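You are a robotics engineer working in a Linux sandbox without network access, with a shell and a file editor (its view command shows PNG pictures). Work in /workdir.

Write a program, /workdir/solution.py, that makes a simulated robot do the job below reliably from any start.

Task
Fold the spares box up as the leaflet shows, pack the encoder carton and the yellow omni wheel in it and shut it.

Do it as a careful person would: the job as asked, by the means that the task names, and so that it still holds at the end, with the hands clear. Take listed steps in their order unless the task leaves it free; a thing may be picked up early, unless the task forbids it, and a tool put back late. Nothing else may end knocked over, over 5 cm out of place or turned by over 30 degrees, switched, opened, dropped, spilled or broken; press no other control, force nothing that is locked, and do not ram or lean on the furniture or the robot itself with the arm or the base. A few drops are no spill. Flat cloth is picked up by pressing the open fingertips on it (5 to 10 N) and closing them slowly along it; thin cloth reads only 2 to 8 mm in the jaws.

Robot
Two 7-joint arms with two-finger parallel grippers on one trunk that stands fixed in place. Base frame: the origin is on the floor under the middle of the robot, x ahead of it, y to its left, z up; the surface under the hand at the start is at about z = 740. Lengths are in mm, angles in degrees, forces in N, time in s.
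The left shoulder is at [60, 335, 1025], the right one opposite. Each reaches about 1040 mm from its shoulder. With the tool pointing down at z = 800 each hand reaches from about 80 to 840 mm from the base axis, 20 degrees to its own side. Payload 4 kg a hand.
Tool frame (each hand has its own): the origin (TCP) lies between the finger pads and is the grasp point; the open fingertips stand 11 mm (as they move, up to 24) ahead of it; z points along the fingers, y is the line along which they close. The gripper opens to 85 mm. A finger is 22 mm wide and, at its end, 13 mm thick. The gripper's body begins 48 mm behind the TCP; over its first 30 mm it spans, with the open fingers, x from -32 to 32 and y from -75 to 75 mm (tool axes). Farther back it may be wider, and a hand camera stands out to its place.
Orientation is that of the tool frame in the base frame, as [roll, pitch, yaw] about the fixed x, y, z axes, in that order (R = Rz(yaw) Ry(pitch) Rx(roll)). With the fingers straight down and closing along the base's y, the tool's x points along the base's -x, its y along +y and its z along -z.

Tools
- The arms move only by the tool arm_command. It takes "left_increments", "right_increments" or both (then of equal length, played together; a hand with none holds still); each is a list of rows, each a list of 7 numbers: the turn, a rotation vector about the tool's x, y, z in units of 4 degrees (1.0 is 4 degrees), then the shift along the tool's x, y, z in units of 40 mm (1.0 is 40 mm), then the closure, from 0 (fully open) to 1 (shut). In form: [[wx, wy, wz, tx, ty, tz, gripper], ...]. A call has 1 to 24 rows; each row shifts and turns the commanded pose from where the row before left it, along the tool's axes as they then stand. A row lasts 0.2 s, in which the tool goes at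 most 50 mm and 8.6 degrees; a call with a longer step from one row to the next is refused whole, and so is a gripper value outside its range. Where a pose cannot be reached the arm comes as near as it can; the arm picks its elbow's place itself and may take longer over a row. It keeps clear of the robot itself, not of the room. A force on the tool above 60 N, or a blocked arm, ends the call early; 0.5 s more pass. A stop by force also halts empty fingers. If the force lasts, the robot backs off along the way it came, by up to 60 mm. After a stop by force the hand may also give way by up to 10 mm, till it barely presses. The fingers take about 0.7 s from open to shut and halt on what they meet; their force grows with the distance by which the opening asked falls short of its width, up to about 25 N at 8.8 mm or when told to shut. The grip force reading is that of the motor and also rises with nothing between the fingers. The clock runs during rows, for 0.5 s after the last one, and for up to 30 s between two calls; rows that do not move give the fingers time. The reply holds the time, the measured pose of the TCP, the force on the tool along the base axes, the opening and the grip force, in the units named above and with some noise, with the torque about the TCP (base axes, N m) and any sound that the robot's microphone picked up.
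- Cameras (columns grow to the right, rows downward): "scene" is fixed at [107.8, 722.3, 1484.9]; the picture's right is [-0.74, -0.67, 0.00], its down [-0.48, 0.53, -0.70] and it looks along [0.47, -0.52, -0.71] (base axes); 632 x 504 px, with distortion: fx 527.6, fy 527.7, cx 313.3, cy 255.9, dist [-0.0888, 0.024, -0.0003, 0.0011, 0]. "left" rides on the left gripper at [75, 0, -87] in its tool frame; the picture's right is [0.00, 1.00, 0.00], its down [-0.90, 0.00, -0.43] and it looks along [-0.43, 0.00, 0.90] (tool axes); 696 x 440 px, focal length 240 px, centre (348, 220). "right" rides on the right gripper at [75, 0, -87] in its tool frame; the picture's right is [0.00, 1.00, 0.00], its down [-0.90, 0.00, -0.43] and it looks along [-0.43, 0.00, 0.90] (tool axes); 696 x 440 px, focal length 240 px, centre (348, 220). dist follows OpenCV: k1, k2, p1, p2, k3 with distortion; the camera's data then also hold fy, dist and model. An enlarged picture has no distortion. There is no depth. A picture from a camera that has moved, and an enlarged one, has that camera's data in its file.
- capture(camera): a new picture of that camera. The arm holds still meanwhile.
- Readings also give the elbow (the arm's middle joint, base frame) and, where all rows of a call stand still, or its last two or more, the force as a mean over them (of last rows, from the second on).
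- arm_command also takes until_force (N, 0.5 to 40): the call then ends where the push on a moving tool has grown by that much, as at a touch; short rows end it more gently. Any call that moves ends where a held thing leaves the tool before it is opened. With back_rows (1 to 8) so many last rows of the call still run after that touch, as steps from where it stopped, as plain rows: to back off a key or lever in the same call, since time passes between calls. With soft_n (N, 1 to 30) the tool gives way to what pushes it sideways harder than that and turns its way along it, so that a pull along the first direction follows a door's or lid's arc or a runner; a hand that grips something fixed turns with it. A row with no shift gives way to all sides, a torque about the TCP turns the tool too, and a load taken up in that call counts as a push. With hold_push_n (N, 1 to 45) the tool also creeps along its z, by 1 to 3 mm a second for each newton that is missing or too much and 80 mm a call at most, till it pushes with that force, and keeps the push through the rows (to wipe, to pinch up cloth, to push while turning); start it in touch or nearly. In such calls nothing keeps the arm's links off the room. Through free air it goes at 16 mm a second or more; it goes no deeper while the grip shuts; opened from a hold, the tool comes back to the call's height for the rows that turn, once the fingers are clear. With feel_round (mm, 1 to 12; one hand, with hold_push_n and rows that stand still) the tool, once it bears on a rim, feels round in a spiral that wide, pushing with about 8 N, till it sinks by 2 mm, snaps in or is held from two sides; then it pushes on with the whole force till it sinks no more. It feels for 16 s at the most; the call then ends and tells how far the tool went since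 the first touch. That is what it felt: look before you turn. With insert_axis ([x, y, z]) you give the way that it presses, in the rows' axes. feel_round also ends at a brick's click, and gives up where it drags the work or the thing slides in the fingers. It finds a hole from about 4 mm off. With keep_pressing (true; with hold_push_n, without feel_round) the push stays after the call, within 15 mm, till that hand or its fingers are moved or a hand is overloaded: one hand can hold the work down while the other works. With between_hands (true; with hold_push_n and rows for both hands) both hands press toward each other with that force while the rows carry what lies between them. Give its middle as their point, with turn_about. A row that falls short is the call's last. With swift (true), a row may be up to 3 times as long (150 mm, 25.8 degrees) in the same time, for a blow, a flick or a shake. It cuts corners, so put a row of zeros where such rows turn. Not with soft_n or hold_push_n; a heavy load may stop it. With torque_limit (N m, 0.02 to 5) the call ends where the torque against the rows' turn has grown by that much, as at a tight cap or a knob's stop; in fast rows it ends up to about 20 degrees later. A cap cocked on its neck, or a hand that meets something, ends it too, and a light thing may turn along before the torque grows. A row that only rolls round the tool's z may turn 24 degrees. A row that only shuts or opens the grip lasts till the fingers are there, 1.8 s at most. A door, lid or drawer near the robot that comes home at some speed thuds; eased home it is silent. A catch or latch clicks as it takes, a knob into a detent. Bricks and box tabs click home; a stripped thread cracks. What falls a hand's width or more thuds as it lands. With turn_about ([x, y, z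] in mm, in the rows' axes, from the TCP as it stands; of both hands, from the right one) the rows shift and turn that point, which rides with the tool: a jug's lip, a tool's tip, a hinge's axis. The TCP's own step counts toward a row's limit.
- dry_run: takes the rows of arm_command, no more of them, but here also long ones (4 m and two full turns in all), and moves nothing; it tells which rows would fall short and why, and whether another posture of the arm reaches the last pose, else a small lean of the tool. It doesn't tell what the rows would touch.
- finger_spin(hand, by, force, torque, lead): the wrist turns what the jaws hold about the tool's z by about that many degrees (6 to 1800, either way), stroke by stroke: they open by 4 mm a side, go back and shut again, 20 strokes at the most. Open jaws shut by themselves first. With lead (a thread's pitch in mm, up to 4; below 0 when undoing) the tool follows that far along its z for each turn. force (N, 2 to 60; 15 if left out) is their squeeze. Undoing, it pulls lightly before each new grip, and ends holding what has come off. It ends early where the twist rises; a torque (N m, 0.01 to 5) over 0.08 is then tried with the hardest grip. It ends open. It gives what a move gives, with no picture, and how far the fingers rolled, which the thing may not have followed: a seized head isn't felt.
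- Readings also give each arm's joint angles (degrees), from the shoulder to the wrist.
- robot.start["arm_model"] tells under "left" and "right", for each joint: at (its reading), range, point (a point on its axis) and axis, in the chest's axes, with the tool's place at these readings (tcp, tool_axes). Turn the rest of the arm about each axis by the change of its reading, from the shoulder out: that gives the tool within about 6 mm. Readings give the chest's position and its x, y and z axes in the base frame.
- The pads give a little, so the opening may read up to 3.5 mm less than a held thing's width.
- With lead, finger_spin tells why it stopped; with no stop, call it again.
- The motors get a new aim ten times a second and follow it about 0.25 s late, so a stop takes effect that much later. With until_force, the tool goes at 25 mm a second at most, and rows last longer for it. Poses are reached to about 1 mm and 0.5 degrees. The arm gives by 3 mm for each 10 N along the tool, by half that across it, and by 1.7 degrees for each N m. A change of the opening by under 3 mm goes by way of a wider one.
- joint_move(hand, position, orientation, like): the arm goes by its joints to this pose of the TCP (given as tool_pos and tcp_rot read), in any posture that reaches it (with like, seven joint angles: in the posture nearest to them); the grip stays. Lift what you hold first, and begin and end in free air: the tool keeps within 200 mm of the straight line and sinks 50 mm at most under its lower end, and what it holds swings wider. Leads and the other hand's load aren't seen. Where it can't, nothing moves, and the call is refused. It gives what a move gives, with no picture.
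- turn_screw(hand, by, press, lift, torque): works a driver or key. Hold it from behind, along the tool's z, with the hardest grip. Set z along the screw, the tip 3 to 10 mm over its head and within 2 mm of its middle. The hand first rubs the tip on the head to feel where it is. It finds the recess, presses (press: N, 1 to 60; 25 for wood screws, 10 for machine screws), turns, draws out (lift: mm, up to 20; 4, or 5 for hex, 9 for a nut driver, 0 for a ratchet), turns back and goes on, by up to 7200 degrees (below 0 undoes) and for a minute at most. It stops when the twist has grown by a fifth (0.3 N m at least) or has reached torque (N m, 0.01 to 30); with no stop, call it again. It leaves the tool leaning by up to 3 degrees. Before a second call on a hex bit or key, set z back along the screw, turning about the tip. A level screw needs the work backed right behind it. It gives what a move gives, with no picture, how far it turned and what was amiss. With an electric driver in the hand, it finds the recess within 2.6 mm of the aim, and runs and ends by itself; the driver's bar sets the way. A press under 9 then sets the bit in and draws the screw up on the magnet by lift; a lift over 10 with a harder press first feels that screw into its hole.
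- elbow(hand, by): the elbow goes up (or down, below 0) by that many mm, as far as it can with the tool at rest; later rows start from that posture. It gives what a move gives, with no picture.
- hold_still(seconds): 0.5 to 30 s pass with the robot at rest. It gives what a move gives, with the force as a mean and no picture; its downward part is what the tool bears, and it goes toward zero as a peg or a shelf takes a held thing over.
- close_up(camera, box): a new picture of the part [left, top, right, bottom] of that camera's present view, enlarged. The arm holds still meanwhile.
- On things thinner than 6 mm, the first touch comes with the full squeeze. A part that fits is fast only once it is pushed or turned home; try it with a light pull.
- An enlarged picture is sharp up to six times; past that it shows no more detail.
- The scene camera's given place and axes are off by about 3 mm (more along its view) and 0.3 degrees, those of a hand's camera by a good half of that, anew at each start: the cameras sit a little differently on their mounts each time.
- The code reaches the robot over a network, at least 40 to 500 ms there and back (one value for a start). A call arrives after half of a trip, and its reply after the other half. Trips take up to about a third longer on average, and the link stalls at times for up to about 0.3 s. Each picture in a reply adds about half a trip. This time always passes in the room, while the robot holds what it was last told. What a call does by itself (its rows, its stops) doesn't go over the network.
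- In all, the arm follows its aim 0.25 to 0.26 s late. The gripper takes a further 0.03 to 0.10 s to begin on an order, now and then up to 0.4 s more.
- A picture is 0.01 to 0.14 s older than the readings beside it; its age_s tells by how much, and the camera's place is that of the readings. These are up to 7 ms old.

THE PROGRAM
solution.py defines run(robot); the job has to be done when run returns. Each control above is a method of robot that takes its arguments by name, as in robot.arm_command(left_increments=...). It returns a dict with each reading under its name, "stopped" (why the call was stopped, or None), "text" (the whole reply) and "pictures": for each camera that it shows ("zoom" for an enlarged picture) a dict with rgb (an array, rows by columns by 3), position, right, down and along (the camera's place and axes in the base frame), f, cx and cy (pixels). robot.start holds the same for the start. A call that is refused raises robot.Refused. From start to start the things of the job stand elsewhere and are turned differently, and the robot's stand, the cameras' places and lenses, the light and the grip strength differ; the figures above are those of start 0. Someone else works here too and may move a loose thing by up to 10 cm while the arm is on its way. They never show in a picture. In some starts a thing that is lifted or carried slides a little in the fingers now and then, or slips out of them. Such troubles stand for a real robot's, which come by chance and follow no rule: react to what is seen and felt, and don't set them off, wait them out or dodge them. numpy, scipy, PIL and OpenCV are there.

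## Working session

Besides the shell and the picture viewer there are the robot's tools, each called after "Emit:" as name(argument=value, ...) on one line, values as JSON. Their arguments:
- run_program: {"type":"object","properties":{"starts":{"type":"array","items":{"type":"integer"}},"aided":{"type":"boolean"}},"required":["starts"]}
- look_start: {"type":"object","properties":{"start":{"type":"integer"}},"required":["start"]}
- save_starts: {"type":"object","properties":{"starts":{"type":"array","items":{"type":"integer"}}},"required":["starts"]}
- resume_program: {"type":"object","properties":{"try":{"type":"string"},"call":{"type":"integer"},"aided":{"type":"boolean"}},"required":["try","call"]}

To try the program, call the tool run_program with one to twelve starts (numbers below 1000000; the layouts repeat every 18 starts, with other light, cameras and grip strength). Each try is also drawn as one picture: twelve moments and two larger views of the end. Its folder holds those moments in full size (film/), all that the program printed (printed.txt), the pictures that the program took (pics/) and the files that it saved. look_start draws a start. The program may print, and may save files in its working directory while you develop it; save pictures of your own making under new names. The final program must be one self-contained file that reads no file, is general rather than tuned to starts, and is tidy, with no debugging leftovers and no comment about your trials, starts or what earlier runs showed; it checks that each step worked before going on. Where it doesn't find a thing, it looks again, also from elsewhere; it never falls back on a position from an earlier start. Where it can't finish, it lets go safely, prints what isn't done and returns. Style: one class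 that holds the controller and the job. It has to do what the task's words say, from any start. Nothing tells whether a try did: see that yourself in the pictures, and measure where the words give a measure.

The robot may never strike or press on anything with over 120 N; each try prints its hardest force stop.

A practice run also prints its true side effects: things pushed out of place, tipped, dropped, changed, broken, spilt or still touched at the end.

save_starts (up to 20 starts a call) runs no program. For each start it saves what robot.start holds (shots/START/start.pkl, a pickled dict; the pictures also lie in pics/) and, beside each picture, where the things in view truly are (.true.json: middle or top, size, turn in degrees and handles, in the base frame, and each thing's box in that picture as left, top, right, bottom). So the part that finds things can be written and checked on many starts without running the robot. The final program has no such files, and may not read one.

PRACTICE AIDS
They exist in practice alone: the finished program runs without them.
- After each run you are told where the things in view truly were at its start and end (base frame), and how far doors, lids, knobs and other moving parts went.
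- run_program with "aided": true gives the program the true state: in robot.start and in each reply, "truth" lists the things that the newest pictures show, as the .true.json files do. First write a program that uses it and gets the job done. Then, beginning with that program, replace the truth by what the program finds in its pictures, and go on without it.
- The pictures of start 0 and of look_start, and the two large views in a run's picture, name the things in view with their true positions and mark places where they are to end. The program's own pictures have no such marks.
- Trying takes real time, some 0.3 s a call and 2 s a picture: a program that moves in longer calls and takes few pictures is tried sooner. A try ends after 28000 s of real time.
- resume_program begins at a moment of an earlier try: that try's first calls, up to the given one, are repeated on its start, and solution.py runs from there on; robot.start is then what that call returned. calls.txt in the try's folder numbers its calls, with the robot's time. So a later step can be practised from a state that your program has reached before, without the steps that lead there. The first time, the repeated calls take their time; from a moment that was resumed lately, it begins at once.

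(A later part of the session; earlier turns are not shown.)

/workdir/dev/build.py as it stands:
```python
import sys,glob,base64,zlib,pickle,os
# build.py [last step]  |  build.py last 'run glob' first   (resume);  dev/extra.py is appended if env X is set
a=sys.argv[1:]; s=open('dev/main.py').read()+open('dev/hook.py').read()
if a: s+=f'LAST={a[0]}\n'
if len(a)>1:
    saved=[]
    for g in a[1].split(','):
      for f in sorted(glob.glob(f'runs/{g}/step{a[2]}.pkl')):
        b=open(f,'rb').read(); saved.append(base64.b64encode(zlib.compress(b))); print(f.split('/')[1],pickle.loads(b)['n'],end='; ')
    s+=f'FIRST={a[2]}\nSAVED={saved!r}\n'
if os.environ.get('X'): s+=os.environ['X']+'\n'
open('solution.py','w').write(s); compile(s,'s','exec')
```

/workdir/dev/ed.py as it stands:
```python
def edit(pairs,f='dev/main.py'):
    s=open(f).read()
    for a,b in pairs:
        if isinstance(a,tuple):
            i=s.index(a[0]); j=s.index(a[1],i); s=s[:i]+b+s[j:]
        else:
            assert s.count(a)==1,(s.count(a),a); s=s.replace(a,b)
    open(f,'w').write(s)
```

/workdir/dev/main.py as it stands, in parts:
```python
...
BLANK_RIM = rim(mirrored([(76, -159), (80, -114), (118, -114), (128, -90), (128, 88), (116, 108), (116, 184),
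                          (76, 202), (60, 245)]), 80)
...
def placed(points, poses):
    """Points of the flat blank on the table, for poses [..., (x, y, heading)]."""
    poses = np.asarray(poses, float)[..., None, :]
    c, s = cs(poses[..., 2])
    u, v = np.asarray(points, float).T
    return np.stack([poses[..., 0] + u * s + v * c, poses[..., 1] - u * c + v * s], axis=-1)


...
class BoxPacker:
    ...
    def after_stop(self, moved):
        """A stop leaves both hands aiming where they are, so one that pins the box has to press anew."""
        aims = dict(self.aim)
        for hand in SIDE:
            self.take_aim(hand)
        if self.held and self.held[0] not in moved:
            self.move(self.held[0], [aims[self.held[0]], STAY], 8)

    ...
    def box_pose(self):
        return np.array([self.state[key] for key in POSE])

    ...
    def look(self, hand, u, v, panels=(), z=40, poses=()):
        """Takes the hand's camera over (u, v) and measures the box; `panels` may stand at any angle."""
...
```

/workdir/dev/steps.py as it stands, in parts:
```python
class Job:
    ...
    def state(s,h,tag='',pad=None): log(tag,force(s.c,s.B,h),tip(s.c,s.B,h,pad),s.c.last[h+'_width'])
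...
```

```bash
cd /workdir && cut -c1-170 runs/054_start0/log.txt | head -90; grep -E "crease_front|close_front|break_cr|square" runs/054_start0/forces.txt | head -40
```

```text
== step 0 lay_out from call 0
10 plan [446.6 248.6 297.2] [378.3  29.3 373.6] [490.  50. 450.] 4.9
13 omni wheel [ 500.4 -100.4   44.3   45.7] ([499.0, -100.0, 748.0], -42.0) [111.7 334.9]
24 omni wheel [ 620.6 -186.2  179.9   42.1] ([620.0, -187.0, 748.0], -42.0) [ 44.  466.3]
24 omni wheel [ 620.6 -186.2  179.9   42.1] ([620.0, -187.0, 748.0], -42.0) [ 44.  466.3]
24 plan [446.6 248.6 297.2] [378.3  29.3 373.6] [490.  50. 450.] 1.9
27 61s flat [448.8 246.5 297.1] err [ 3.8 -1.5  0.1]
33 73s flat [404.8 177.3 329.9] err [ 2.8  1.3 -0.1]
33 plan [404.8 177.3 329.9] [387.4 113.6 390. ] [490.  50. 450.] 1.9
36 78s flat [404.6 176.3 330. ] err [ 2.6  0.3 -0. ]
42 88s flat [391.4 146.6 354.7] err [ 2.4  1.6 -0.3]
42 plan [391.4 146.6 354.7] [410.7  98.3 426.2] [490.  50. 450.] 1.9
45 99s flat [388.1 142.8 354.7] err [-0.9 -2.2 -0.3]
51 108s flat [391.9 123.8 379.7] err [-1.1 -3.2 -0.3]
51 plan [391.9 123.8 379.7] [441.   86.9 432.4] [490.  50. 450.] 1.9
54 113s flat [391.5 124.1 379.9] err [-1.5 -2.9 -0.1]
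60 123s flat [411.9  99.3 407.1] err [ 0.9 -2.7  0.1]
60 plan [411.9  99.3 407.1] [450.9  74.7 428.6] [490.  50. 450.] 1.9
64 138s flat [412.2 101.1 407.2] err [ 1.2 -0.9  0.2]
70 151s flat [460.6  53.5 437.7] err [ 1.6  0.5 -0.3]
70 plan [460.6  53.5 437.7] [475.3  51.8 443.9] [490.  50. 450.] 1.9
73 157s flat [462.4  52.8 437.8] err [ 3.4 -0.2 -0.2]
80 170s flat [489.3  55.5 451.3] err [ 3.3 -0.5  0.3]
80 plan [489.3  55.5 451.3] [489.6  52.7 450.7] [490.  50. 450.] 1.9
83 175s flat [489.1  56.  451.4] err [ 3.1 -0.   0.4]
89 188s flat [490.1  53.3 450.4] err [ 3.1 -0.7  0.4]
89 plan [490.1  53.3 450.4] [490.   51.7 450.2] [490.  50. 450.] 1.9
92 192s flat [490.   53.5 450.5] err [ 3.  -0.5  0.5]
98 205s flat [490.5  52.4 450.1] err [ 3.5 -0.6  0.1]
98 plan [490.5  52.4 450.1] [490.3  51.2 450. ] [490.  50. 450.] 1.9
101 209s flat [490.3  52.6 450.1] err [ 3.3 -0.4  0.1]
107 221s flat [489.6  51.9 450.1] err [ 2.6 -0.1  0.1]
107 plan [489.6  51.9 450.1] [489.8  50.9 450.1] [490.  50. 450.] 1.9
110 225s flat [490.1  51.7 450.2] err [ 3.1 -0.3  0.2]
116 238s flat [489.7  50.8 450.2] err [ 2.7 -0.2  0.2]
116 plan [489.7  50.8 450.2] [489.8  50.4 450.1] [490.  50. 450.] 1.9
119 242s flat [489.6  51.1 450.2] err [2.6 0.1 0.2]
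125 254s flat [489.8  50.8 450.2] err [ 2.8 -0.2  0.2]
125 plan [489.8  50.8 450.2] [489.9  50.4 450.1] [490.  50. 450.] 1.9
128 258s flat [489.5  51.4 450.3] err [2.5 0.4 0.3]
134 271s flat [489.7  51.  450.1] err [ 2.7 -0.   0.1]
134 plan [489.7  51.  450.1] [489.9  50.5 450.1] [490.  50. 450.] 1.9
137 275s flat [489.3  51.1 450.1] err [2.3 0.1 0.1]
144 288s flat [489.6  49.7 449.9] err [ 2.6 -0.3 -0.1]
150 297s cal [487.1  50.2 449.8] err [ 0.1  0.2 -0.2]
    [ 0.7  1.   1.9 -0.1 -0.2  0.  -0.3 -1.1 -3.3  0.1  0.2  0.3]
== step 1 fold_sides from call 150
157 321s look 0.02 [493.2  49.4 450.9] err [ 0.2 -0.6 -0.1]
164 340s look 0.03 [493.   49.9 450.6] err [ 0.  -0.1 -0.4] S-=90/90 E--=-29/-29 E-+=-56/-29
173 359s look 0.02 [489.8  49.7 449.4] err [ 0.8  0.7 -0.6] S-=81/90
180 379s look 0.03 [489.6  49.6 449.9] err [-0.4  0.6 -0.1] S+=86/85 E+-=-13/-12 E++=-13/-12
== step 2 fold_ears from call 180
189 402s look 0.03 [490.  51. 450.] err [-0.  1. -0.] E+-=84/85
194 417s look 0.03 [490.9  50.3 450. ] err [0.9 1.3 0. ] E--=85/87
204 442s look 0.02 [490.2  50.  450. ] err [-0.8  0.  -0. ] E++=86/84
209 457s look 0.02 [491.2  49.6 450.2] err [ 0.2 -0.4  0.2] E-+=89/87
== step 3 fold_front from call 209
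218 480s look 0.02 [491.1  48.7 449.6] err [ 0.1  0.7 -0.4]
222 493s look 0.02 [490.6  49.6 450. ] err [-0.4  0.6  0. ]
230 516s look 0.02 [491.4  49.6 449.4] err [-0.6  0.6 -0.6] front=25/30 top=30 inner=32/44
251 558s look 0.03 [492.2  48.3 449.4] err [0.2 2.3 0.4] front=5/50 top=99/29 inner=66/73
RETRY lock_front () 1
265 589s look 0.03 [492.7  44.8 449.6] err [0.7 0.8 0.6] front=15/52 top=87/18 inner=55/73
RETRY lock_front () 2
284 626s look 0.03 [492.6  46.7 449.4] err [0.6 1.7 0.4] front=21/52 top=93/29 inner=63/73
RETRY lock_front () 3
301 658s look 0.03 [492.3  47.  449.2] err [0.3 1.  0.2] front=27/52 top=94/32 inner=53/73
cpu 92.251029321
154 315.1 break_crease r [ 0.4  0.7 -0.3] 85.2 hold 30
155 319.2 break_crease r [-8.4  0.4  1.9] 85.5 hold 25
156 321.1 break_crease r [0.1 0.  0.8] 85.1 hold 26
158 324.1 break_crease r [-0.2  0.5 -0.3] 45.0 hold 26
170 353.1 break_crease r [ 0.3  0.4 -0.1] 85.1 hold 29
171 357.4 break_crease r [ 8.4 -2.   2.5] 85.3 hold 30
172 359.1 break_crease r [ 0.3  0.7 -0.3] 85.3 hold 29
174 362.9 break_crease r [ 0.8  0.8 -0.5] 45.1 hold 30
215 472.6 square_sides r [-0.9 -0.5 -1.3] 0.0 hold 34
216 477.9 square_sides r [-0.4  0.2  0.9] 0.0 hold 33
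219 487.0 break_crease r [-0.7 -0.7 -0.8] 85.1 hold 35
220 491.2 break_crease r [ -2.  -15.3   8.3] 85.6 hold 35
221 493.0 break_crease r [-0.1 -0.7  0.5] 85.2 hold 34
223 498.6 break_crease r [-0.1 -0.4 -0.5] 45.2 hold 32
224 502.8 crease_front r [-0.1 -4.8  3.6] 31.2 hold 32
225 504.6 crease_front r [ 1.  -5.5  3. ] 2.9 hold 32
226 507.2 crease_front r [  0.9 -12.6   3.4] 3.3 hold 32
227 510.2 crease_front r [ 1.6 -5.3  6.5] 3.3 hold 33
228 514.5 crease_front r [ 0.9  0.1 -0.5] 30.5 hold 32
231 522.5 close_front r [-0.2 -1.9  0.5] 38.1 hold 32
232 524.8 close_front r [ 0.1 -3.   1.8] 38.8 hold 32
233 527.8 close_front r [ 0.4 -0.1  3.1] 38.2 hold 32
234 529.8 close_front r [-0.4  1.2  1.6] 39.0 hold 31
235 531.1 close_front r [ 0.5  0.6 -2.6] 36.4 hold 6
238 536.7 close_front r [  2.    6.9 -10.3] 24.4 hold 40
239 538.1 close_front r [-0.4 -4.7  4.5] 37.8 hold 37
240 540.5 close_front r [ 1.8  0.9 -6.1] 17.8 hold 39
241 542.4 close_front r [ 1.7 -3.2 -5.3] 10.8 hold 39
242 544.8 close_front r [ -4.8 -11.2  22.3] 10.0 hold 37
243 547.9 close_front r [-0.8 -0.1 -0.2] 30.1 hold 37
252 564.1 close_front r [0.1 0.5 0.7] 38.5 hold 38
253 566.2 close_front r [ 0.2 -2.6  1.7] 38.6 hold 37
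254 569.2 close_front r [-0.3 -1.8  0.4] 39.1 hold 37
255 571.2 close_front r [ 0.2 -3.2  2.3] 46.4 hold 37
256 573.6 close_front r [-1.  -5.6  5. ] 41.2 hold 36
257 576.0 close_front r [ 4.6 11.1 -3.8] 41.2 hold 38
258 577.4 close_front r [-1.6 -6.   6. ] 41.5 hold 38
259 579.8 close_front r [ 3.6 10.9 -3.8] 40.8 hold 38
260 581.1 close_front r [-4.1 -6.3  4.9] 41.5 hold 36
261 583.5 close_front r [ 3.1  9.  -3.2] 40.4 hold 38
```

```bash
cd /workdir && sed -n 14,52p runs/054_start1/log.txt | cut -c1-170; ls runs/054_start1/ runs/054_start1/pics | head -120 | tr '\n' ' '; grep -E "fold_panel|raise_back" runs/054_start1/forces.txt | tail -22
```

```text
47 113s look 0.04 [492.3 -61.9  87. ] err [ 0.3  3.1 -0. ] S-=2/3 E--=2/0 E-+=0/0
RETRY fold_side (-1,) 1
51 126s look 0.02 [499.4 -62.3  88.8] err [1.4 1.7 0.8]
58 146s look 0.04 [498.1 -61.7  88.6] err [0.1 2.3 0.6] S-=94/93 E--=-40/-40 E-+=-52/-40
67 165s look 0.02 [494.6 -62.3  87.4] err [ 0.6  1.7 -0.6] S-=83/93
74 186s look 0.04 [493.7 -61.6  87.8] err [-0.3  2.4 -0.2] S+=87/86 E+-=-14/-13 E++=-15/-13
== step 2 fold_ears from call 74
84 211s look 0.04 [494.2 -61.9  87.9] err [-0.8  3.1 -0.1] E+-=86/87
89 225s look 0.03 [495.7 -62.   87.8] err [ 0.7  3.  -0.2] E--=86/88
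98 248s look 0.01 [495.3 -62.2  87.9] err [ 0.3  1.8 -0.1] E++=87/85
103 262s look 0.02 [496.5 -61.7  88. ] err [0.5 2.3 0. ] E-+=88/88
== step 3 fold_front from call 103
111 284s look 0.03 [495.8 -62.1  88. ] err [-0.2  2.9 -0. ]
115 296s look 0.02 [495.4 -60.9  88.2] err [-0.6  2.1  0.2]
123 318s look 0.03 [496.6 -60.   87.6] err [0.6 4.  0.6] front=28/33 top=33 inner=30/14
   !! 133 343.4 ['heard: click, click']
136 348s look 0.03 [498.2 -64.   88. ] err [0.2 2.  1. ]
== step 4 fold_lid from call 136
146 373s look 0.00 [495.7 -60.8  88.6] err [-1.3  2.2 -0.4]
152 386s look 0.01 [496.7 -61.   88.7] err [-0.3  2.  -0.3] W+=93/92
161 404s look 0.00 [501.8 -60.6  87.7] err [-0.2  2.4 -0.3]
167 418s look 0.01 [503.  -61.   87.8] err [1.  2.  0.8] W-=88/88
176 437s look 0.02 [502.6 -61.2  87.6] err [1.6 1.8 0.6]
182 449s look 0.02 [503.1 -61.2  88. ] err [2.1 1.8 1. ] flap=46/45
== step 5 fold_back from call 182
195 482s look 0.02 [501.7 -61.6  87.4] err [1.7 1.4 0.4] back=35/36 lid=2/1
== step 6 pack_carton from call 195
199 encoder carton [377.5 254.   76.8  39.1] ([378.0, 253.0, 749.0], 77.0) [-138.1  309.8]
201 encoder carton [377.9 254.4  77.   39.6] ([378.0, 253.0, 749.0], 77.0) [-137.8  310.2]
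213 516s look 0.03 [506.8 -60.9  88. ] err [0.8 3.1 1. ]
213 encoder carton [527.1 -62.9  87.6  39. ] ([527.0, -64.0, 752.0], 87.0) [20.3 -1.2]
219 528s look 0.03 [502.3 -62.   87.9] err [0.3 2.  0.9]
219 encoder carton [552.9 -64.4  88.   38.8] ([553.0, -66.0, 752.0], 88.0) [50.7 -0.6]
== step 7 pack_wheel from call 219
222 omni wheel [ 371.6 -329.8   60.9   45.8] ([371.0, -330.0, 748.0], 78.0) [-120.8 -272.5]
233 557s look 0.04 [503.  -62.8  87.6] err [1.  1.2 0.6]
233 omni wheel [483.  -58.6 171.9  49.5] ([483.0, -60.0, 751.0], 62.0) [-20.2   3.3]
== step 8 shut_box from call 233
245 583s look 0.03 [ 500.6 -101.1   87.9] err [ 2.6 46.9 -0.1] W-=96/83 flap=67/41 back=58/48 lid=16/19
runs/054_start1/: calls.txt film film.png fit047.png fit051.png fit058.png fit067.png fit074.png fit084.png fit089.png fit098.png fit103.png fit111.png fit115.png fit123.png fit136.png fit146.png fit152.png fit161.png fit167.png fit176.png fit182.png fit195.png fit213.png fit219.png fit233.png fit245.png fit262.png fit277.png forces.txt log.txt pics printed.txt solution.py state047.pkl state051.pkl state058.pkl state067.pkl state074.pkl state084.pkl state089.pkl state098.pkl state103.pkl state111.pkl state115.pkl state123.pkl state136.pkl state146.pkl state152.pkl state161.pkl state167.pkl state176.pkl state182.pkl state195.pkl state213.pkl state219.pkl state233.pkl state245.pkl state262.pkl state277.pkl step0.pkl step1.pkl step2.pkl step3.pkl step4.pkl step5.pkl step6.pkl step7.pkl step8.pkl  runs/054_start1/pics: 000_left.json 000_left.png 000_right.json 000_right.png 000_scene.json 000_scene.png 008_left.json 008_left.png 009_right.json 009_right.png 012_left.json 012_left.png 013_right.json 013_right.png 017_right.json 017_right.png 031_right.json 031_right.png 035_right.json 035_right.png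 044_right.json 044_right.png 047_left.json 047_left.png 048_right.json 048_right.png 050_left.json 050_left.png 051_right.json 051_right.png 061_right.json 061_right.png 066_right.json 066_right.png 076_right.json 076_right.png 087_right.json 087_right.png 095_right.json 095_right.png 107_right.json 107_right.png 113_right.json 113_right.png 124_left.json 124_left.png 130_left.json 130_left.png 53 132.3 fold_panel r [-7.1  0.2  1.2] 46.4 hold 22
54 137.9 fold_panel r [-8.6 -2.1 12.3] 31.0 hold 22
55 141.6 fold_panel r [-6.4 -1.5  8. ] 31.0 hold 22
56 144.1 fold_panel r [-0.2  0.1  0.5] 29.6 hold 23
69 171.3 fold_panel r [ 2.7  0.1 -1.9] 45.4 hold 26
70 176.9 fold_panel r [ 3.9 -2.6 11.4] 31.3 hold 26
71 180.6 fold_panel r [ 3.5 -2.3 10.4] 31.3 hold 25
72 183.2 fold_panel r [-0.2 -0.3 -0.6] 30.5 hold 25
148 377.6 fold_panel l [ 4.8 -0.2  0. ] 46.2 hold 28
149 381.2 fold_panel l [ 0.4 -0.5  2.3] 29.9 hold 29
150 383.7 fold_panel l [ 0.6 -0.4 -0.3] 29.9 hold 28
163 410.3 fold_panel l [-6.5 -1.3  0.8] 46.4 hold 23
164 413.8 fold_panel l [ 0.1 -0.6  2.5] 30.3 hold 22
165 416.4 fold_panel l [0.4 0.1 0. ] 30.3 hold 24
178 444.1 fold_panel l [-1.3  3.5 -2.1] 45.5 hold 28
179 445.6 fold_panel l [1.4 2.9 1. ] 30.5 hold 27
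180 448.0 fold_panel l [-0.2  0.1  0.3] 29.6 hold 28
188 463.9 raise_back l [0.1 0.5 0.2] 0.0 hold 13
189 467.7 raise_back l [-0.9  1.5  0.9] 0.0 hold 14
190 470.4 raise_back l [-0.6 -0.8 -0.7] 0.0 hold 15
191 475.4 raise_back l [-0.2  0.6  0.1] 0.0 hold 14
192 478.8 raise_back l [-0.9 -0.4  0.8] 0.0 hold 14
```

```bash
cd /workdir && python3 -c "
from PIL import Image
fs=['runs/054_start1/fit233.png','runs/054_start1/fit245.png','runs/054_start0/fit222.png','runs/054_start0/fit230.png']
im=Image.new('RGB',(1392,880))
for i,f in enumerate(fs): im.paste(Image.open(f),(696*(i%2),440*(i//2)))
im.save('/tmp/a.png')"
```

```text
(no output)
```

View /tmp/a.png

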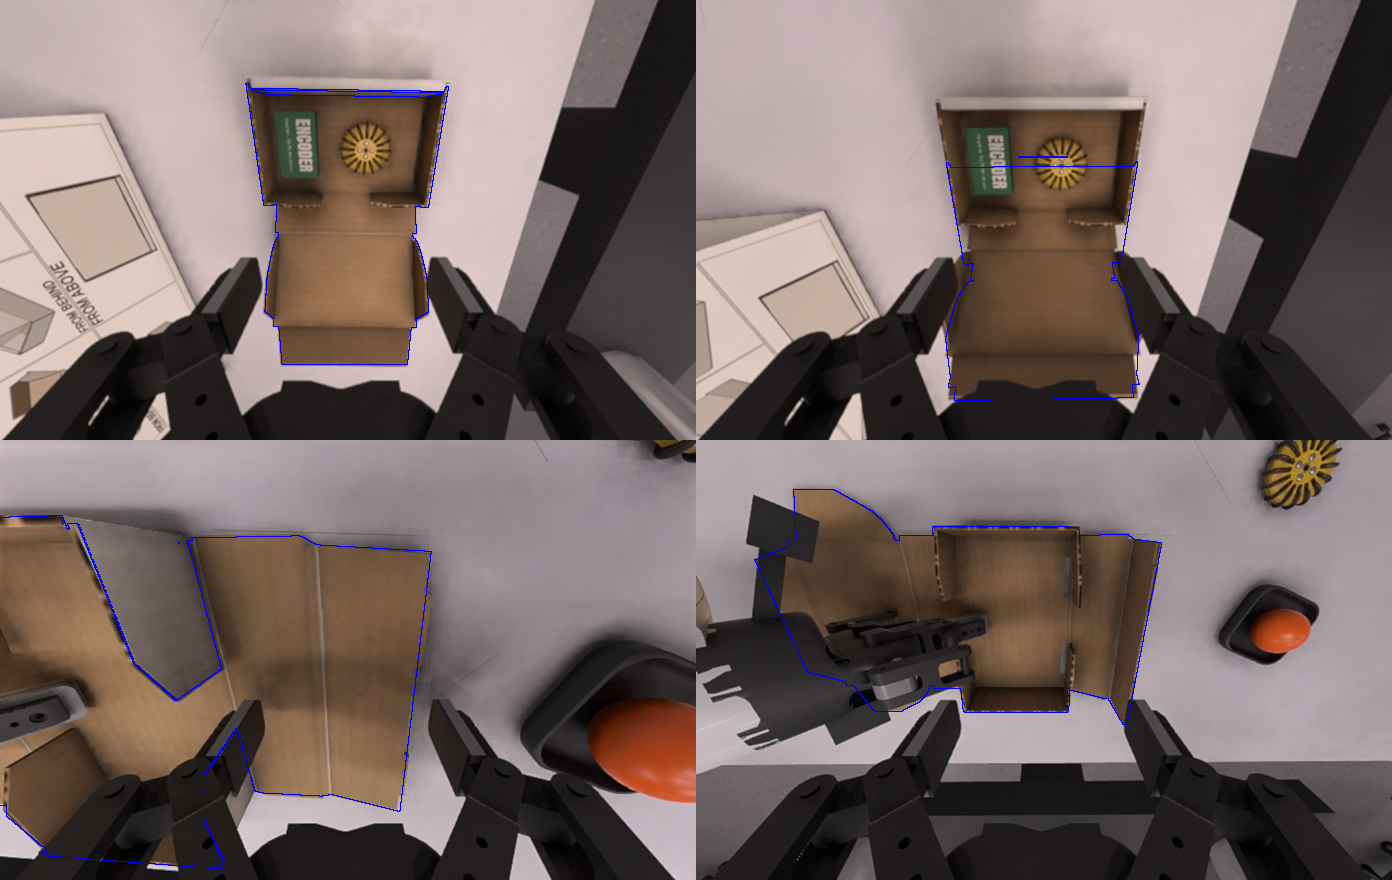

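```bash
cd /workdir && for s in 0 1 2 3 4 5; do echo "start $s"; grep -E "crease_front|break_cr|close_front" runs/054_start$s/forces.txt | awk '/crease_front/&&!f{f=1; print p3; print p2; print p1} f{print; if(++n>=11) exit} {p4=p3;p3=p2;p2=p1;p1=$0}' | cut -d' ' -f3- | sed 's/break_crease/b/; s/crease_front/c/; s/close_front/f/; s/hold.*//' | tr -s ' ' | tr '\n' '|'; echo; done; grep -h -E "^12[0-9]|^13[0-9]" runs/053_start2/log.txt | head -0; sed -n 40,48p runs/054_start1/forces.txt
```

```text
start 0
b r [ -2. -15.3 8.3] 85.6 |b r [-0.1 -0.7 0.5] 85.2 |b r [-0.1 -0.4 -0.5] 45.2 |c r [-0.1 -4.8 3.6] 31.2 |c r [ 1. -5.5 3. ] 2.9 |c r [ 0.9 -12.6 3.4] 3.3 |c r [ 1.6 -5.3 6.5] 3.3 |c r [ 0.9 0.1 -0.5] 30.5 |f r [-0.2 -1.9 0.5] 38.1 |f r [ 0.1 -3. 1.8] 38.8 |f r [ 0.4 -0.1 3.1] 38.2 |f r [-0.4 1.2 1.6] 39.0 |f r [ 0.5 0.6 -2.6] 36.4 |f r [ 2. 6.9 -10.3] 24.4 |
start 1
b r [ -0.2 -14.8 8.5] 85.7 |b r [-0.7 0.2 -0.3] 85.1 |b r [-0.4 -0.1 0.1] 45.3 |c r [-0.8 -3.2 0.6] 30.4 |c r [ 1.4 -0.9 1. ] 3.4 |c r [ 2.7 -8.8 2.1] 3.4 |c r [ 2.7 -2.6 -2. ] 3.4 |c r [ 0.1 1.3 -0.4] 30.3 |f r [ 0.1 -0.1 0.8] 37.8 |f r [ 0.8 -1.4 0.9] 38.6 |f r [-0.7 -0.7 2.4] 38.6 |f r [-0. -1.1 4.3] 38.5 |f r [-0.3 -0.2 -0.9] 36.3 |f r [ 1.9 -0.5 -3.4] 17.2 |
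start 2
b r [ 0.6 -14.6 6.7] 85.9 |b r [0.1 0.5 0.2] 85.1 |b r [ 0.6 -0.8 0.1] 45.3 |c r [ 0.3 -3. 0.9] 30.3 |c r [0.2 1. 0.8] 3.0 |c r [ 0.3 -8. 2.1] 2.6 |c r [ 2.6 -1.5 -3.5] 2.6 |c r [-0.1 -0.7 0. ] 29.9 |f r [ 0.3 -0.6 0.3] 37.6 |f r [-0.3 -2.4 2.5] 37.7 |f r [-0.7 -0.2 2.4] 37.7 |f r [0.6 0.7 4. ] 37.7 |f r [0.7 1.5 1.8] 35.5 |f r [ 1.9 2.3 -5.2] 15.7 |
start 3
b l [ -0.4 -14.8 7.6] 85.5 |b l [-0.1 -0.6 0. ] 85.0 |b l [-0.5 -1.1 -0.3] 45.5 |c l [ 0.2 -2.4 1.7] 30.2 |c l [-0.9 -0.3 1. ] 3.1 |c l [ 0.2 -9.5 1.9] 3.4 |c l [ 2. -2. -2.5] 2.7 |c l [-0.5 0.4 0.4] 29.8 |f l [-0.9 -1.1 0.7] 38.0 |f l [-0.5 -3.4 1.1] 38.3 |f l [ 0.1 -1.4 2.4] 38.3 |f l [ 0.3 -0.3 4.7] 38.8 |f l [-0.5 1.9 1.2] 37.9 |f l [ 2.4 -2.4 -2.8] 17.5 |
start 4
b r [ -0.9 -12.8 5.4] 85.4 |b r [ 0.5 -0.1 -0.2] 85.3 |b r [ 1. -0.2 0.2] 45.6 |c r [-0.6 -3.2 1.1] 30.3 |c r [0.8 2.3 0.2] 3.2 |c r [-0.4 -7.6 1.3] 2.8 |c r [ 2.9 -1.8 -2.3] 2.8 |c r [0.3 1.1 0.2] 30.6 |f r [-0.1 -0.1 0.7] 37.8 |f r [-0.1 -2.9 0.7] 38.7 |f r [-0.3 -2. 3.5] 38.7 |f r [ 1. -1.8 5.1] 38.7 |f r [ 0.9 -2. 2.9] 36.3 |f r [ 1.2 0.9 -4.6] 18.2 |
start 5
b r [ -1.6 -12.2 6.6] 85.6 |b r [ 0.2 -0.2 0.8] 85.1 |b r [-0.6 0.3 0.4] 45.2 |c r [ 1.6 -2.3 0.9] 30.1 |c r [-0.9 0.6 0.5] 2.4 |c r [-0.7 -7.7 1.6] 3.4 |c r [ 2.8 -2.2 -2.2] 3.0 |c r [ 0.1 -0.6 -0.3] 30.1 |f r [-0.1 -1. 0.1] 37.5 |f r [ 0.3 -2.9 1.7] 37.9 |f r [-0.3 -0.5 2.8] 37.9 |f r [-0.3 -1.2 5.2] 38.4 |f r [ 1.2 -1.5 2.1] 34.9 |f r [ 3.4 0.3 -4. ] 16.0 |
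56 144.1 fold_panel r [-0.2  0.1  0.5] 29.6 hold 23
57 145.8 look r [-0.6 -0.1 -0.2] 85.3 hold 22
59 151.2 rise l [ 1.5 -0.1  6.1] 46.8 hold 6
60 152.3 move l [-0.2  0.7 -0.9] 44.1 hold -1
61 153.7 press l [-0.4 -0.9  0.7] 44.1 hold 1
62 156.1 press l [-2.3  2.4 17.1] 45.2 hold 15
63 157.4 press l [-3.8  2.2 25.8] 45.8 hold 26
64 159.4 break_crease r [ 0.1 -0.3  0.7] 85.3 hold 26
65 163.5 break_crease r [ 8.4 -1.4  2.9] 85.6 hold 26
```

```bash
cd /workdir && cat > /tmp/e.py <<'E'
import sys; sys.path.insert(0,'dev')
from ed import edit
edit([
("""def lookup(field, points):""","""def moved(pose, other):
    \"\"\"How far the blank's rim moves from one pose to another.\"\"\"
    return np.abs(placed(BLANK_RIM, pose) - placed(BLANK_RIM, other)).max()


def lookup(field, points):"""),
("            if len(way) == 1:\n","            if moved(way[0], way[-1]) < 8:\n"),
("        if np.abs(placed(BLANK_RIM, self.box_pose()) - placed(BLANK_RIM, before)).max() > 15:","        if moved(before, self.box_pose()) > 15:"),
("        if np.abs(placed(BLANK_RIM, self.box_pose()) - placed(BLANK_RIM, before)).max() < 12:","        if moved(before, self.box_pose()) < 12:"),
("    def after_stop(self, moved):","    def after_stop(self, moving):"),
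("self.held[0] not in moved:","self.held[0] not in moving:"),
("47, -90, 158 + 3 * attempt, 30)","47, -90, 156 + 6 * (self.state[name] > 45), 30)"),
("39, 90, 166 + 5 * attempt, 5 + 10 * attempt)\n        self.look(self.lid_hand, 0, 265, [name])\n        return self.state[name] > 86",
 "39, 90, 166 + 3 * attempt, 18 - 7 * su + 10 * attempt)\n        self.look(self.lid_hand, 0, 265, [name])\n        return self.state[name] > 89"),
])
E
python3 /tmp/e.py && X="TRACE={n:['front','top','inner'] for n in ('break_crease','crease_front','close_front')}; TRACE_CAMS=['own']" python3 dev/build.py 5
```

```text
(no output)
```

Emit:
run_program(starts=[0,18,1,6], aided=true)

```text
start 0: the program ran to its end; ended at 568 s after 277 calls; force stops 0; side effects: none; picture: runs/055_start0/film.png
truly, at the start (base frame, mm): spares box middle [445.0, 248.0, 741.0], turned -153.0 degrees; encoder carton middle [499.0, 479.0, 749.0], turned -24.0 degrees; spares box inside top [446.0, 246.0, 743.0], turned -153.0 degrees; yellow omni wheel middle [499.0, -100.0, 748.0], turned -42.0 degrees; spares box right lid wing middle [434.0, 64.0, 741.0], turned to 0.0 degrees (shut 90.0, open 0.0); spares box right back ear middle [388.0, 129.0, 741.0], turned to 0.0 degrees (shut 90.0, open 0.0); spares box left front ear middle [501.0, 369.0, 741.0], turned to -0.0 degrees (shut 90.0, open 0.0); spares box lid middle [516.0, 110.0, 741.0], turned to -0.0 degrees (shut 90.0, open 0.0); spares box lid flap middle [549.0, 47.0, 741.0], turned to 0.0 degrees (shut 90.0, open 0.0); spares box right side middle [352.0, 200.0, 741.0], turned to -0.0 degrees (shut 90.0, open 0.0); spares box back wall middle [482.0, 176.0, 741.0], turned to -0.0 degrees (shut 90.0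, open 0.0); spares box inner wall middle [384.0, 367.0, 741.0], turned to 0.0 degrees (shut 90.0, open 0.0); spares box wall top middle [396.0, 343.0, 741.0], turned to -0.0 degrees (shut 90.0, open 0.0); spares box left side middle [539.0, 296.0, 741.0], turned to -0.0 degrees (shut 90.0, open 0.0); orange ball middle [488.0, -210.0, 765.0], turned 71.0 degrees; spares box front wall middle [408.0, 319.0, 741.0], turned to -0.0 degrees (shut 90.0, open 0.0)
truly, at the end (base frame, mm): spares box middle [497.0, 56.0, 742.0], turned 1.0 degrees; encoder carton middle [499.0, 479.0, 749.0], turned -24.0 degrees; spares box inside top [497.0, 57.0, 743.0], turned 1.0 degrees; yellow omni wheel middle [621.0, -187.0, 748.0], turned -39.0 degrees; spares box lid flap middle [494.0, 275.0, 755.0], turned to 47.0 degrees (shut 90.0, open 0.0); spares box left lid wing middle [420.0, 213.0, 758.0], turned to 98.1 degrees (shut 90.0, open 0.0); orange ball middle [488.0, -210.0, 765.0], turned 71.0 degrees; spares box lid middle [495.0, 211.0, 742.0], turned to 0.0 degrees (shut 90.0, open 0.0); ball dish middle [488.0, -210.0, 749.0], turned -112.0 degrees; spares box right lid wing middle [570.0, 215.0, 758.0], turned to 95.0 degrees (shut 90.0, open 0.0); spares box back wall middle [496.0, 136.0, 742.0], turned to -0.1 degrees (shut 90.0, open 0.0); spares box left back ear middle [441.0, 110.0, 766.0], turned to 86.4 degrees (shut 90.0, open 0.0); spares box right back ear middle [552.0, 111.0, 766.0], turned to 86.4 degrees (shut 90.0, open 0.0)
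truly, parts that move: spares box right lid wing turns from 90 (shut) to 0 (open) degrees: 0 at the start, 0 to 170.4 on the way, 95 at the end; spares box right back ear turns from 90 (shut) to 0 (open) degrees: 0 at the start, -27.2 to 158.3 on the way, 86.4 at the end; spares box left front ear turns from 90 (shut) to 0 (open) degrees: -0 at the start, -31.9 to 157.8 on the way, 89.6 at the end; spares box lid turns from 90 (shut) to 0 (open) degrees: -0 at the start, -0.3 to 0.6 on the way, 0 at the end; spares box lid flap turns from 90 (shut) to 0 (open) degrees: 0 at the start, 0 to 95.6 on the way, 47 at the end; spares box right side turns from 90 (shut) to 0 (open) degrees: -0 at the start, -0.1 to 146 on the way, 88.7 at the end; spares box back wall turns from 90 (shut) to 0 (open) degrees: -0 at the start, -0.2 to 3.7 on the way, -0.1 at the end; spares box inner wall turns from 90 (shut) to 0 (open) degrees: 0 at the start, 0 to 108.1 on the way, 98.3 at the end
The box is folded, packed and shut.

start 18: the program ran to its end; ended at 541 s after 279 calls; force stops 0; side effects: none; picture: runs/055_start18/film.png
truly, at the start (base frame, mm): spares box middle [445.0, 248.0, 741.0], turned -153.0 degrees; encoder carton middle [499.0, 479.0, 749.0], turned -24.0 degrees; spares box inside top [446.0, 246.0, 743.0], turned -153.0 degrees; yellow omni wheel middle [499.0, -100.0, 748.0], turned -42.0 degrees; spares box right lid wing middle [434.0, 64.0, 741.0], turned to 0.0 degrees (shut 90.0, open 0.0); spares box right back ear middle [388.0, 129.0, 741.0], turned to 0.0 degrees (shut 90.0, open 0.0); spares box right side middle [352.0, 200.0, 741.0], turned to -0.0 degrees (shut 90.0, open 0.0); spares box lid middle [516.0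, 110.0, 741.0], turned to -0.0 degrees (shut 90.0, open 0.0); spares box back wall middle [482.0, 176.0, 741.0], turned to -0.0 degrees (shut 90.0, open 0.0); spares box lid flap middle [549.0, 47.0, 741.0], turned to 0.0 degrees (shut 90.0, open 0.0); spares box inner wall middle [384.0, 367.0, 741.0], turned to 0.0 degrees (shut 90.0, open 0.0); spares box left front ear middle [501.0, 369.0, 741.0], turned to -0.0 degrees (shut 90.0, open 0.0); spares box wall top middle [396.0, 343.0, 741.0], turned to -0.0 degrees (shut 90.0, open 0.0); spares box front wall middle [408.0, 319.0, 741.0], turned to -0.0 degrees (shut 90.0, open 0.0); spares box right front ear middle [314.0, 273.0, 741.0], turned to -0.0 degrees (shut 90.0, open 0.0); spares box left lid wing middle [601.0, 151.0, 741.0], turned to 0.0 degrees (shut 90.0, open 0.0)
truly, at the end (base frame, mm): spares box middle [500.0, 56.0, 742.0], turned 1.0 degrees; encoder carton middle [499.0, 479.0, 749.0], turned -24.0 degrees; spares box inside top [500.0, 58.0, 743.0], turned 1.0 degrees; yellow omni wheel middle [616.0, -188.0, 748.0], turned -42.0 degrees; spares box lid flap middle [498.0, 276.0, 756.0], turned to 47.2 degrees (shut 90.0, open 0.0); orange ball middle [488.0, -210.0, 765.0], turned 71.0 degrees; spares box left lid wing middle [424.0, 213.0, 758.0], turned to 97.8 degrees (shut 90.0, open 0.0); ball dish middle [488.0, -210.0, 749.0], turned -112.0 degrees; spares box lid middle [498.0, 211.0, 741.0], turned to 0.1 degrees (shut 90.0, open 0.0); spares box right lid wing middle [574.0, 215.0, 758.0], turned to 94.1 degrees (shut 90.0, open 0.0); spares box back wall middle [499.0, 136.0, 742.0], turned to -0.1 degrees (shut 90.0, open 0.0); spares box left back ear middle [444.0,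 111.0, 765.0], turned to 85.2 degrees (shut 90.0, open 0.0); spares box right back ear middle [555.0, 112.0, 765.0], turned to 85.7 degrees (shut 90.0, open 0.0)
truly, parts that move: spares box right lid wing turns from 90 (shut) to 0 (open) degrees: 0 at the start, 0 to 169.6 on the way, 94.1 at the end; spares box right back ear turns from 90 (shut) to 0 (open) degrees: 0 at the start, -27.9 to 157.8 on the way, 85.7 at the end; spares box right side turns from 90 (shut) to 0 (open) degrees: -0 at the start, -0 to 146.7 on the way, 89.6 at the end; spares box lid turns from 90 (shut) to 0 (open) degrees: -0 at the start, -0.2 to 0.2 on the way, 0.1 at the end; spares box back wall turns from 90 (shut) to 0 (open) degrees: -0 at the start, -0.2 to 5 on the way, -0.1 at the end; spares box lid flap turns from 90 (shut) to 0 (open) degrees: 0 at the start, 0 to 97.1 on the way, 47.2 at the end; spares box inner wall turns from 90 (shut) to 0 (open) degrees: 0 at the start, 0 to 108.8 on the way, 98.5 at the end; spares box left front ear turns from 90 (shut) to 0 (open) degrees: -0 at the start, -56.5 to 159.1 on the way, 89.6 at the end
The box is folded, packed and shut.

start 1: the program ran to its end; ended at 494 s after 246 calls; force stops 0; side effects: none; picture: runs/055_start1/film.png
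truly, at the start (base frame, mm): spares box middle [527.0, -140.0, 741.0], turned -26.0 degrees; encoder carton middle [428.0, 237.0, 749.0], turned 74.0 degrees; spares box inside top [528.0, -138.0, 743.0], turned -26.0 degrees; yellow omni wheel middle [349.0, -251.0, 748.0], turned 79.0 degrees; orange ball middle [499.0, -358.0, 765.0], turned 69.0 degrees; ball dish middle [499.0, -358.0, 749.0], turned -114.0 degrees; spares box inner wall middle [470.0, -261.0, 741.0], turned to 0.0 degrees (shut 90.0, open 0.0); spares box wall top middle [481.0, -237.0, 741.0], turned to -0.0 degrees (shut 90.0, open 0.0); spares box front wall middle [493.0, -212.0, 741.0], turned to -0.0 degrees (shut 90.0, open 0.0); spares box right front ear middle [586.0, -260.0, 741.0], turned to -0.0 degrees (shut 90.0, open 0.0); spares box left lid wing middle [511.0, 43.0, 741.0], turned to 0.0 degrees (shut 90.0, open 0.0); spares box left back ear middle [467.0, -23.0, 741.0], turned to 0.0 degrees (shut 90.0, open 0.0); spares box left front ear middle [397.0, -169.0, 741.0], turned to -0.0 degrees (shut 90.0, open 0.0); spares box lid middle [594.0, 0.0, 741.0], turned to -0.0 degrees (shut 90.0, open 0.0); spares box right side middle [622.0, -185.0, 741.0], turned to -0.0 degrees (shut 90.0, open 0.0); spares box lid flap middle [625.0, 64.0, 741.0], turned to 0.0 degrees (shut 90.0, open 0.0)
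truly, at the end (base frame, mm): spares box middle [491.0, -7.0, 742.0], turned 0.0 degrees; encoder carton middle [376.0, 326.0, 749.0], turned 74.0 degrees; spares box inside top [491.0, -5.0, 743.0], turned 0.0 degrees; yellow omni wheel middle [349.0, -251.0, 748.0], turned 79.0 degrees; orange ball middle [499.0, -358.0, 765.0], turned 69.0 degrees; ball dish middle [499.0, -358.0, 749.0], turned -114.0 degrees; spares box lid flap middle [492.0, 213.0, 755.0], turned to 45.6 degrees (shut 90.0, open 0.0); spares box left lid wing middle [417.0, 152.0, 758.0], turned to 97.7 degrees (shut 90.0, open 0.0); spares box lid middle [492.0, 149.0, 741.0], turned to 0.0 degrees (shut 90.0, open 0.0); spares box right lid wing middle [568.0, 151.0, 758.0], turned to 91.9 degrees (shut 90.0, open 0.0)
truly, parts that move: spares box inner wall turns from 90 (shut) to 0 (open) degrees: 0 at the start, 0 to 107.6 on the way, 98.6 at the end; spares box wall top turns from 90 (shut) to 0 (open) degrees: -0 at the start, -0 to 98.3 on the way, 80.4 at the end; spares box front wall turns from 90 (shut) to 0 (open) degrees: -0 at the start, -0.1 to 90.5 on the way, 89.5 at the end; spares box right front ear turns from 90 (shut) to 0 (open) degrees: -0 at the start, -27.9 to 154.9 on the way, 89.6 at the end; spares box left lid wing turns from 90 (shut) to 0 (open) degrees: 0 at the start, 0 to 166.3 on the way, 97.7 at the end; spares box left back ear turns from 90 (shut) to 0 (open) degrees: 0 at the start, -48.1 to 156.6 on the way, 85.2 at the end; spares box left front ear turns from 90 (shut) to 0 (open) degrees: -0 at the start, -48.1 to 159.7 on the way, 89.6 at the end; spares box lid turns from 90 (shut) to 0 (open) degrees: -0 at the start, -0.5 to 0.2 on the way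, 0 at the end
The box is folded, packed and shut.

start 6: the program ran to its end; ended at 508 s after 271 calls; force stops 0; side effects: none; picture: runs/055_start6/film.png
truly, at the start (base frame, mm): spares box middle [569.0, 183.0, 741.0], turned 179.0 degrees; encoder carton middle [426.0, 342.0, 749.0], turned 148.0 degrees; spares box inside top [569.0, 181.0, 743.0], turned 179.0 degrees; yellow omni wheel middle [492.0, -217.0, 748.0], turned -143.0 degrees; spares box lid flap middle [565.0, -43.0, 741.0], turned to 0.0 degrees (shut 90.0, open 0.0); spares box lid middle [566.0, 28.0, 741.0], turned to -0.0 degrees (shut 90.0, open 0.0); spares box right lid wing middle [472.0, 27.0, 741.0], turned to 0.0 degrees (shut 90.0, open 0.0); spares box left lid wing middle [660.0, 24.0, 741.0], turned to 0.0 degrees (shut 90.0, open 0.0); orange ball middle [749.0, -220.0, 765.0], turned 113.0 degrees; spares box back wall middle [567.0, 103.0, 741.0], turned to -0.0 degrees (shut 90.0, open 0.0); spares box right back ear middle [462.0, 105.0, 741.0], turned to 0.0 degrees (shut 90.0, open 0.0); ball dish middle [749.0, -220.0, 749.0], turned -70.0 degrees; spares box inner wall middle [571.0, 317.0, 741.0], turned to 0.0 degrees (shut 90.0, open 0.0); spares box wall top middle [571.0, 290.0, 741.0], turned to -0.0 degrees (shut 90.0, open 0.0); spares box left back ear middle [672.0, 102.0, 741.0], turned to 0.0 degrees (shut 90.0, open 0.0); spares box right front ear middle [465.0, 267.0, 741.0], turned to -0.0 degrees (shut 90.0, open 0.0)
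truly, at the end (base frame, mm): spares box middle [504.0, 26.0, 742.0], turned 0.0 degrees; encoder carton middle [426.0, 342.0, 749.0], turned 148.0 degrees; spares box inside top [504.0, 27.0, 743.0], turned 0.0 degrees; yellow omni wheel middle [492.0, -217.0, 748.0], turned -143.0 degrees; spares box lid flap middle [502.0, 245.0, 756.0], turned to 47.6 degrees (shut 90.0, open 0.0); spares box left lid wing middle [428.0, 183.0, 758.0], turned to 97.1 degrees (shut 90.0, open 0.0); spares box lid middle [503.0, 181.0, 741.0], turned to 0.0 degrees (shut 90.0, open 0.0); spares box right lid wing middle [579.0, 184.0, 758.0], turned to 91.9 degrees (shut 90.0, open 0.0); spares box back wall middle [503.0, 106.0, 742.0], turned to -0.0 degrees (shut 90.0, open 0.0); spares box left back ear middle [448.0, 80.0, 765.0], turned to 86.6 degrees (shut 90.0, open 0.0)
truly, parts that move: spares box lid flap turns from 90 (shut) to 0 (open) degrees: 0 at the start, 0 to 97.7 on the way, 47.6 at the end; spares box lid turns from 90 (shut) to 0 (open) degrees: -0 at the start, -0.5 to 0.2 on the way, 0 at the end; spares box right lid wing turns from 90 (shut) to 0 (open) degrees: 0 at the start, 0 to 165.5 on the way, 91.9 at the end; spares box left lid wing turns from 90 (shut) to 0 (open) degrees: 0 at the start, 0 to 165.9 on the way, 97.1 at the end; spares box back wall turns from 90 (shut) to 0 (open) degrees: -0 at the start, -0.2 to 3.7 on the way, -0 at the end; spares box right back ear turns from 90 (shut) to 0 (open) degrees: 0 at the start, -25.5 to 156.1 on the way, 84.9 at the end; spares box inner wall turns from 90 (shut) to 0 (open) degrees: 0 at the start, 0 to 109.2 on the way, 97.9 at the end; spares box wall top turns from 90 (shut) to 0 (open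) degrees: -0 at the start, -0 to 98.5 on the way, 81.2 at the end
The box is folded, packed and shut.
```

```bash
cd /workdir && python3 dev/sum.py; for s in 0 18 1 6; do echo "start $s"; grep -A14 "step 3" runs/055_start$s/log.txt | grep -E "crease|look" | cut -c1-130 | tail -11; done
```

```text
## 055_start0 The box is folded, packed and shut.
    cal [488.8 54.1 451.2] 175s S-=87/86 S-=78/86 S+=86/85 E+-=85/86 E--=85/86 E++=89/87 E-+=89/87 front=25/29 top=34 inner=30/9 W+=96/95 W+=87/95 W-=99/98 flap=48/47
## 055_start1 The box is folded, packed and shut.
    cal [473.1 -4.2 89.5] 105s S-=90/88 S-=79/88 S+=87/86 E+-=83/84 ERR@101[-0.7  3.6  0.3] E--=86/87 ERR@106[-0.2  3.8  0.2] E++=86/84 E-+=87/86 front=26/31 top=36 inner=28/10 ERR@147[ 0.1  4.4 -0.2] W+=93/92 W-=98/98 flap=47/46
## 055_start6 The box is folded, packed and shut.
    cal [490.5 25.3 89.8] 152s S-=91/90 S-=82/90 S+=86/85 E+-=84/85 E--=85/87 E++=88/85 E-+=88/87 front=24/29 top=36 inner=28/8 W+=93/92 W-=98/97 flap=49/48
## 055_start18 The box is folded, packed and shut.
    cal [491.6 56.7 450.4] 174s S-=90/89 S+=87/86 E+-=85/86 E--=85/87 E++=88/86 E-+=86/85 front=30/33 top=39 inner=24/9 W+=95/94 W-=99/98 flap=47/47
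start 0
   163 break_crease F [-0.  1.  0.] w 85.2 tip [ -1.3 -80.9  10.6] box [ 0.1 -0.3] front=-0 top=0 inner=-0
   165 break_crease F [ -0. -13.   5.] w 85.8 tip [  1.4 -59.3  34.3] box [ 0.1 -0.3] front=-0 top=16 inner=22
   167 break_crease F [ 0. -1.  0.] w 85.4 tip [ -0.3 -82.1  18.8] box [0.1 0.7] front=0 top=3 inner=7
168 373s look 0.02 [492.4  53.3 451.5] err [-0.6  1.3  0.5]
   170 break_crease F [-1. -1.  0.] w 45.4 tip [   0.  -119.7   12.1] box [ 0.6 -1.3] front=0 top=3 inner=7
   172 crease_front F [ 1. -3.  1.] w 30.5 tip [ -0.4 -80.6  22.1] box [ 0.6 -1.3] front=5 top=58 inner=22
   174 crease_front F [0. 3. 1.] w 3.2 tip [  -0.2 -105.6   21.1] box [ 0.6 -1.3] front=5 top=63 inner=21
   176 crease_front F [ 0. -7.  2.] w 2.7 tip [ -0.2 -96.2  22. ] box [ 0.6 -1.3] front=8 top=96 inner=17
   178 crease_front F [ 2. -2. -3.] w 3.1 tip [  0.1 -67.9  60.8] box [ 0.6 -1.3] front=65 top=46 inner=8
   180 crease_front F [2. 1. 0.] w 30.0 tip [  0.2 -82.8 109.7] box [ 1.6 -1.3] front=29 top=50 inner=9
182 398s look 0.02 [493.4  54.4 450.9] err [-0.6  2.4 -0.1] front=25/29 top=34 inner=30/9
start 18
   171 break_crease F [ 0.  0. -0.] w 85.3 tip [ -0.6 -80.6  10.5] box [ 1.5 -0.6] front=0 top=1 inner=-0
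   173 break_crease F [ -1. -16.   7.] w 85.6 tip [  0.8 -60.3  32.1] box [1.5 0.4] front=-0 top=15 inner=22
   175 break_crease F [-0. -1. -0.] w 85.1 tip [  0.  -82.5  17.4] box [1.5 0.4] front=0 top=2 inner=7
176 361s look 0.02 [495.4  55.9 450.9] err [-0.6  0.9 -0.1]
   178 break_crease F [ 1.  0. -0.] w 45.1 tip [  -0.2 -120.4   10.5] box [ 0.6 -0.9] front=0 top=2 inner=7
   180 crease_front F [ 1. -2.  1.] w 30.4 tip [  0.8 -79.1  19.1] box [ 0.6 -0.9] front=6 top=62 inner=21
   182 crease_front F [3. 0. 0.] w 3.1 tip [   0.3 -105.5   19.3] box [ 0.6 -0.9] front=6 top=64 inner=19
   184 crease_front F [ -1. -10.   2.] w 3.0 tip [  0.2 -97.6  20.4] box [ 0.6 -0.9] front=10 top=98 inner=14
   186 crease_front F [ 4. -2. -3.] w 3.0 tip [  0.2 -67.6  57.6] box [ 0.6 -1.9] front=68 top=44 inner=7
   188 crease_front F [-0. -0.  0.] w 30.1 tip [  1.  -82.1 107.7] box [ 0.6 -1.9] front=33 top=50 inner=9
190 385s look 0.03 [495.8  56.6 450.3] err [-0.2  2.6  0.3] front=30/33 top=39 inner=24/9
start 1
   128 break_crease F [1. 1. 0.] w 85.4 tip [  1.  -82.   15.7] box [-0.  -2.4] front=0 top=1 inner=-0
   130 break_crease F [ -0. -12.   5.] w 85.3 tip [  2.  -60.   35.3] box [-0.  -1.4] front=-0 top=18 inner=23
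   132 break_crease F [ 0.  0. -0.] w 85.4 tip [  1.  -83.6  20. ] box [-0.  -1.4] front=0 top=4 inner=8
133 296s look 0.02 [481.5  -4.1  90.3] err [-0.5  2.9  0.3]
   135 break_crease F [-0.  1. -1.] w 45.3 tip [   1.2 -121.6   13.9] box [ 0.5 -2.9] front=0 top=4 inner=8
   137 crease_front F [ 1. -2.  0.] w 30.0 tip [  2.4 -81.7  23.1] box [ 0.5 -2.9] front=8 top=58 inner=21
   139 crease_front F [2. 1. 1.] w 3.2 tip [   0.2 -107.3   22.2] box [ 0.5 -2.9] front=8 top=60 inner=21
   141 crease_front F [-0. -8.  2.] w 3.2 tip [  0.1 -98.7  23.6] box [ 0.5 -2.9] front=12 top=93 inner=16
   143 crease_front F [ 1. -3. -1.] w 3.2 tip [  0.4 -68.7  63.4] box [ 0.5 -2.9] front=65 top=46 inner=6
   145 crease_front F [-1. -0.  0.] w 30.5 tip [  0.1 -82.1 111.3] box [ 0.5 -3.9] front=31 top=48 inner=10
147 319s look 0.02 [482.1  -3.6  89.8] err [ 0.1  4.4 -0.2] front=26/31 top=36 inner=28/10
start 6
   156 break_crease F [-0. -0. -0.] w 85.2 tip [  0.  -79.8  13.6] box [-1.1 -0.5] front=-0 top=1 inner=-0
   158 break_crease F [  0. -12.   5.] w 85.7 tip [  2.1 -57.6  35.3] box [-0.1  1.5] front=-0 top=19 inner=21
   160 break_crease F [-1. -0.  1.] w 85.2 tip [  0.7 -82.4  19.5] box [-0.1  1.5] front=0 top=5 inner=6
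161 334s look 0.02 [497.3  25.2  90.7] err [-0.7  1.2  0.7]
   163 break_crease F [-0.  1. -0.] w 45.0 tip [   1.  -121.2   12.7] box [ 0.7 -2.2] front=0 top=5 inner=6
   165 crease_front F [ 1. -3.  1.] w 30.4 tip [  1.8 -79.2  22.9] box [ 0.7 -2.2] front=4 top=66 inner=18
   167 crease_front F [1. 2. 1.] w 3.3 tip [   1.3 -105.9   22. ] box [ 0.7 -2.2] front=4 top=68 inner=17
   169 crease_front F [ 1. -6.  1.] w 3.1 tip [  1.2 -96.4  23.6] box [ 0.7 -2.2] front=8 top=98 inner=15
   171 crease_front F [ 2. -2. -2.] w 3.1 tip [  1.7 -67.7  62.5] box [ 0.7 -2.2] front=65 top=48 inner=6
   173 crease_front F [-0. -0.  1.] w 29.8 tip [  0.1 -81.8 111. ] box [ 0.7 -2.2] front=29 top=50 inner=8
175 356s look 0.02 [497.2  25.8  90.2] err [-0.8  2.8  0.2] front=24/29 top=36 inner=28/8
```

```bash
cd /workdir && X="TRACE={n:['front','top','inner',('ear',1,-1),('ear',-1,-1)] for n in ('break_crease','crease_front')}; TRACE_CAMS=['own']
Dev.lock_front=lambda s,a: True" python3 dev/build.py 4 054_start0 3; sed -n 205,232p runs/054_start0/calls.txt | cut -c1-150
```

```text
054_start0 209; 205 447.6 s arm_command
206 452.6 s arm_command
207 454.8 s arm_command
208 456.7 s arm_command
209 456.9 s capture
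210 461.3 s arm_command
211 462.6 s arm_command
212 465.0 s arm_command
213 466.8 s arm_command
214 468.2 s arm_command
215 472.6 s arm_command
216 477.9 s arm_command
217 479.7 s arm_command
218 479.9 s capture
219 487.0 s arm_command
220 491.2 s arm_command
221 493.0 s arm_command
222 493.2 s capture
223 498.6 s arm_command
224 502.8 s arm_command
225 504.6 s arm_command
226 507.2 s arm_command
227 510.2 s arm_command
228 514.5 s arm_command
229 516.0 s arm_command
230 516.3 s capture
231 522.5 s arm_command
232 524.8 s arm_command
```

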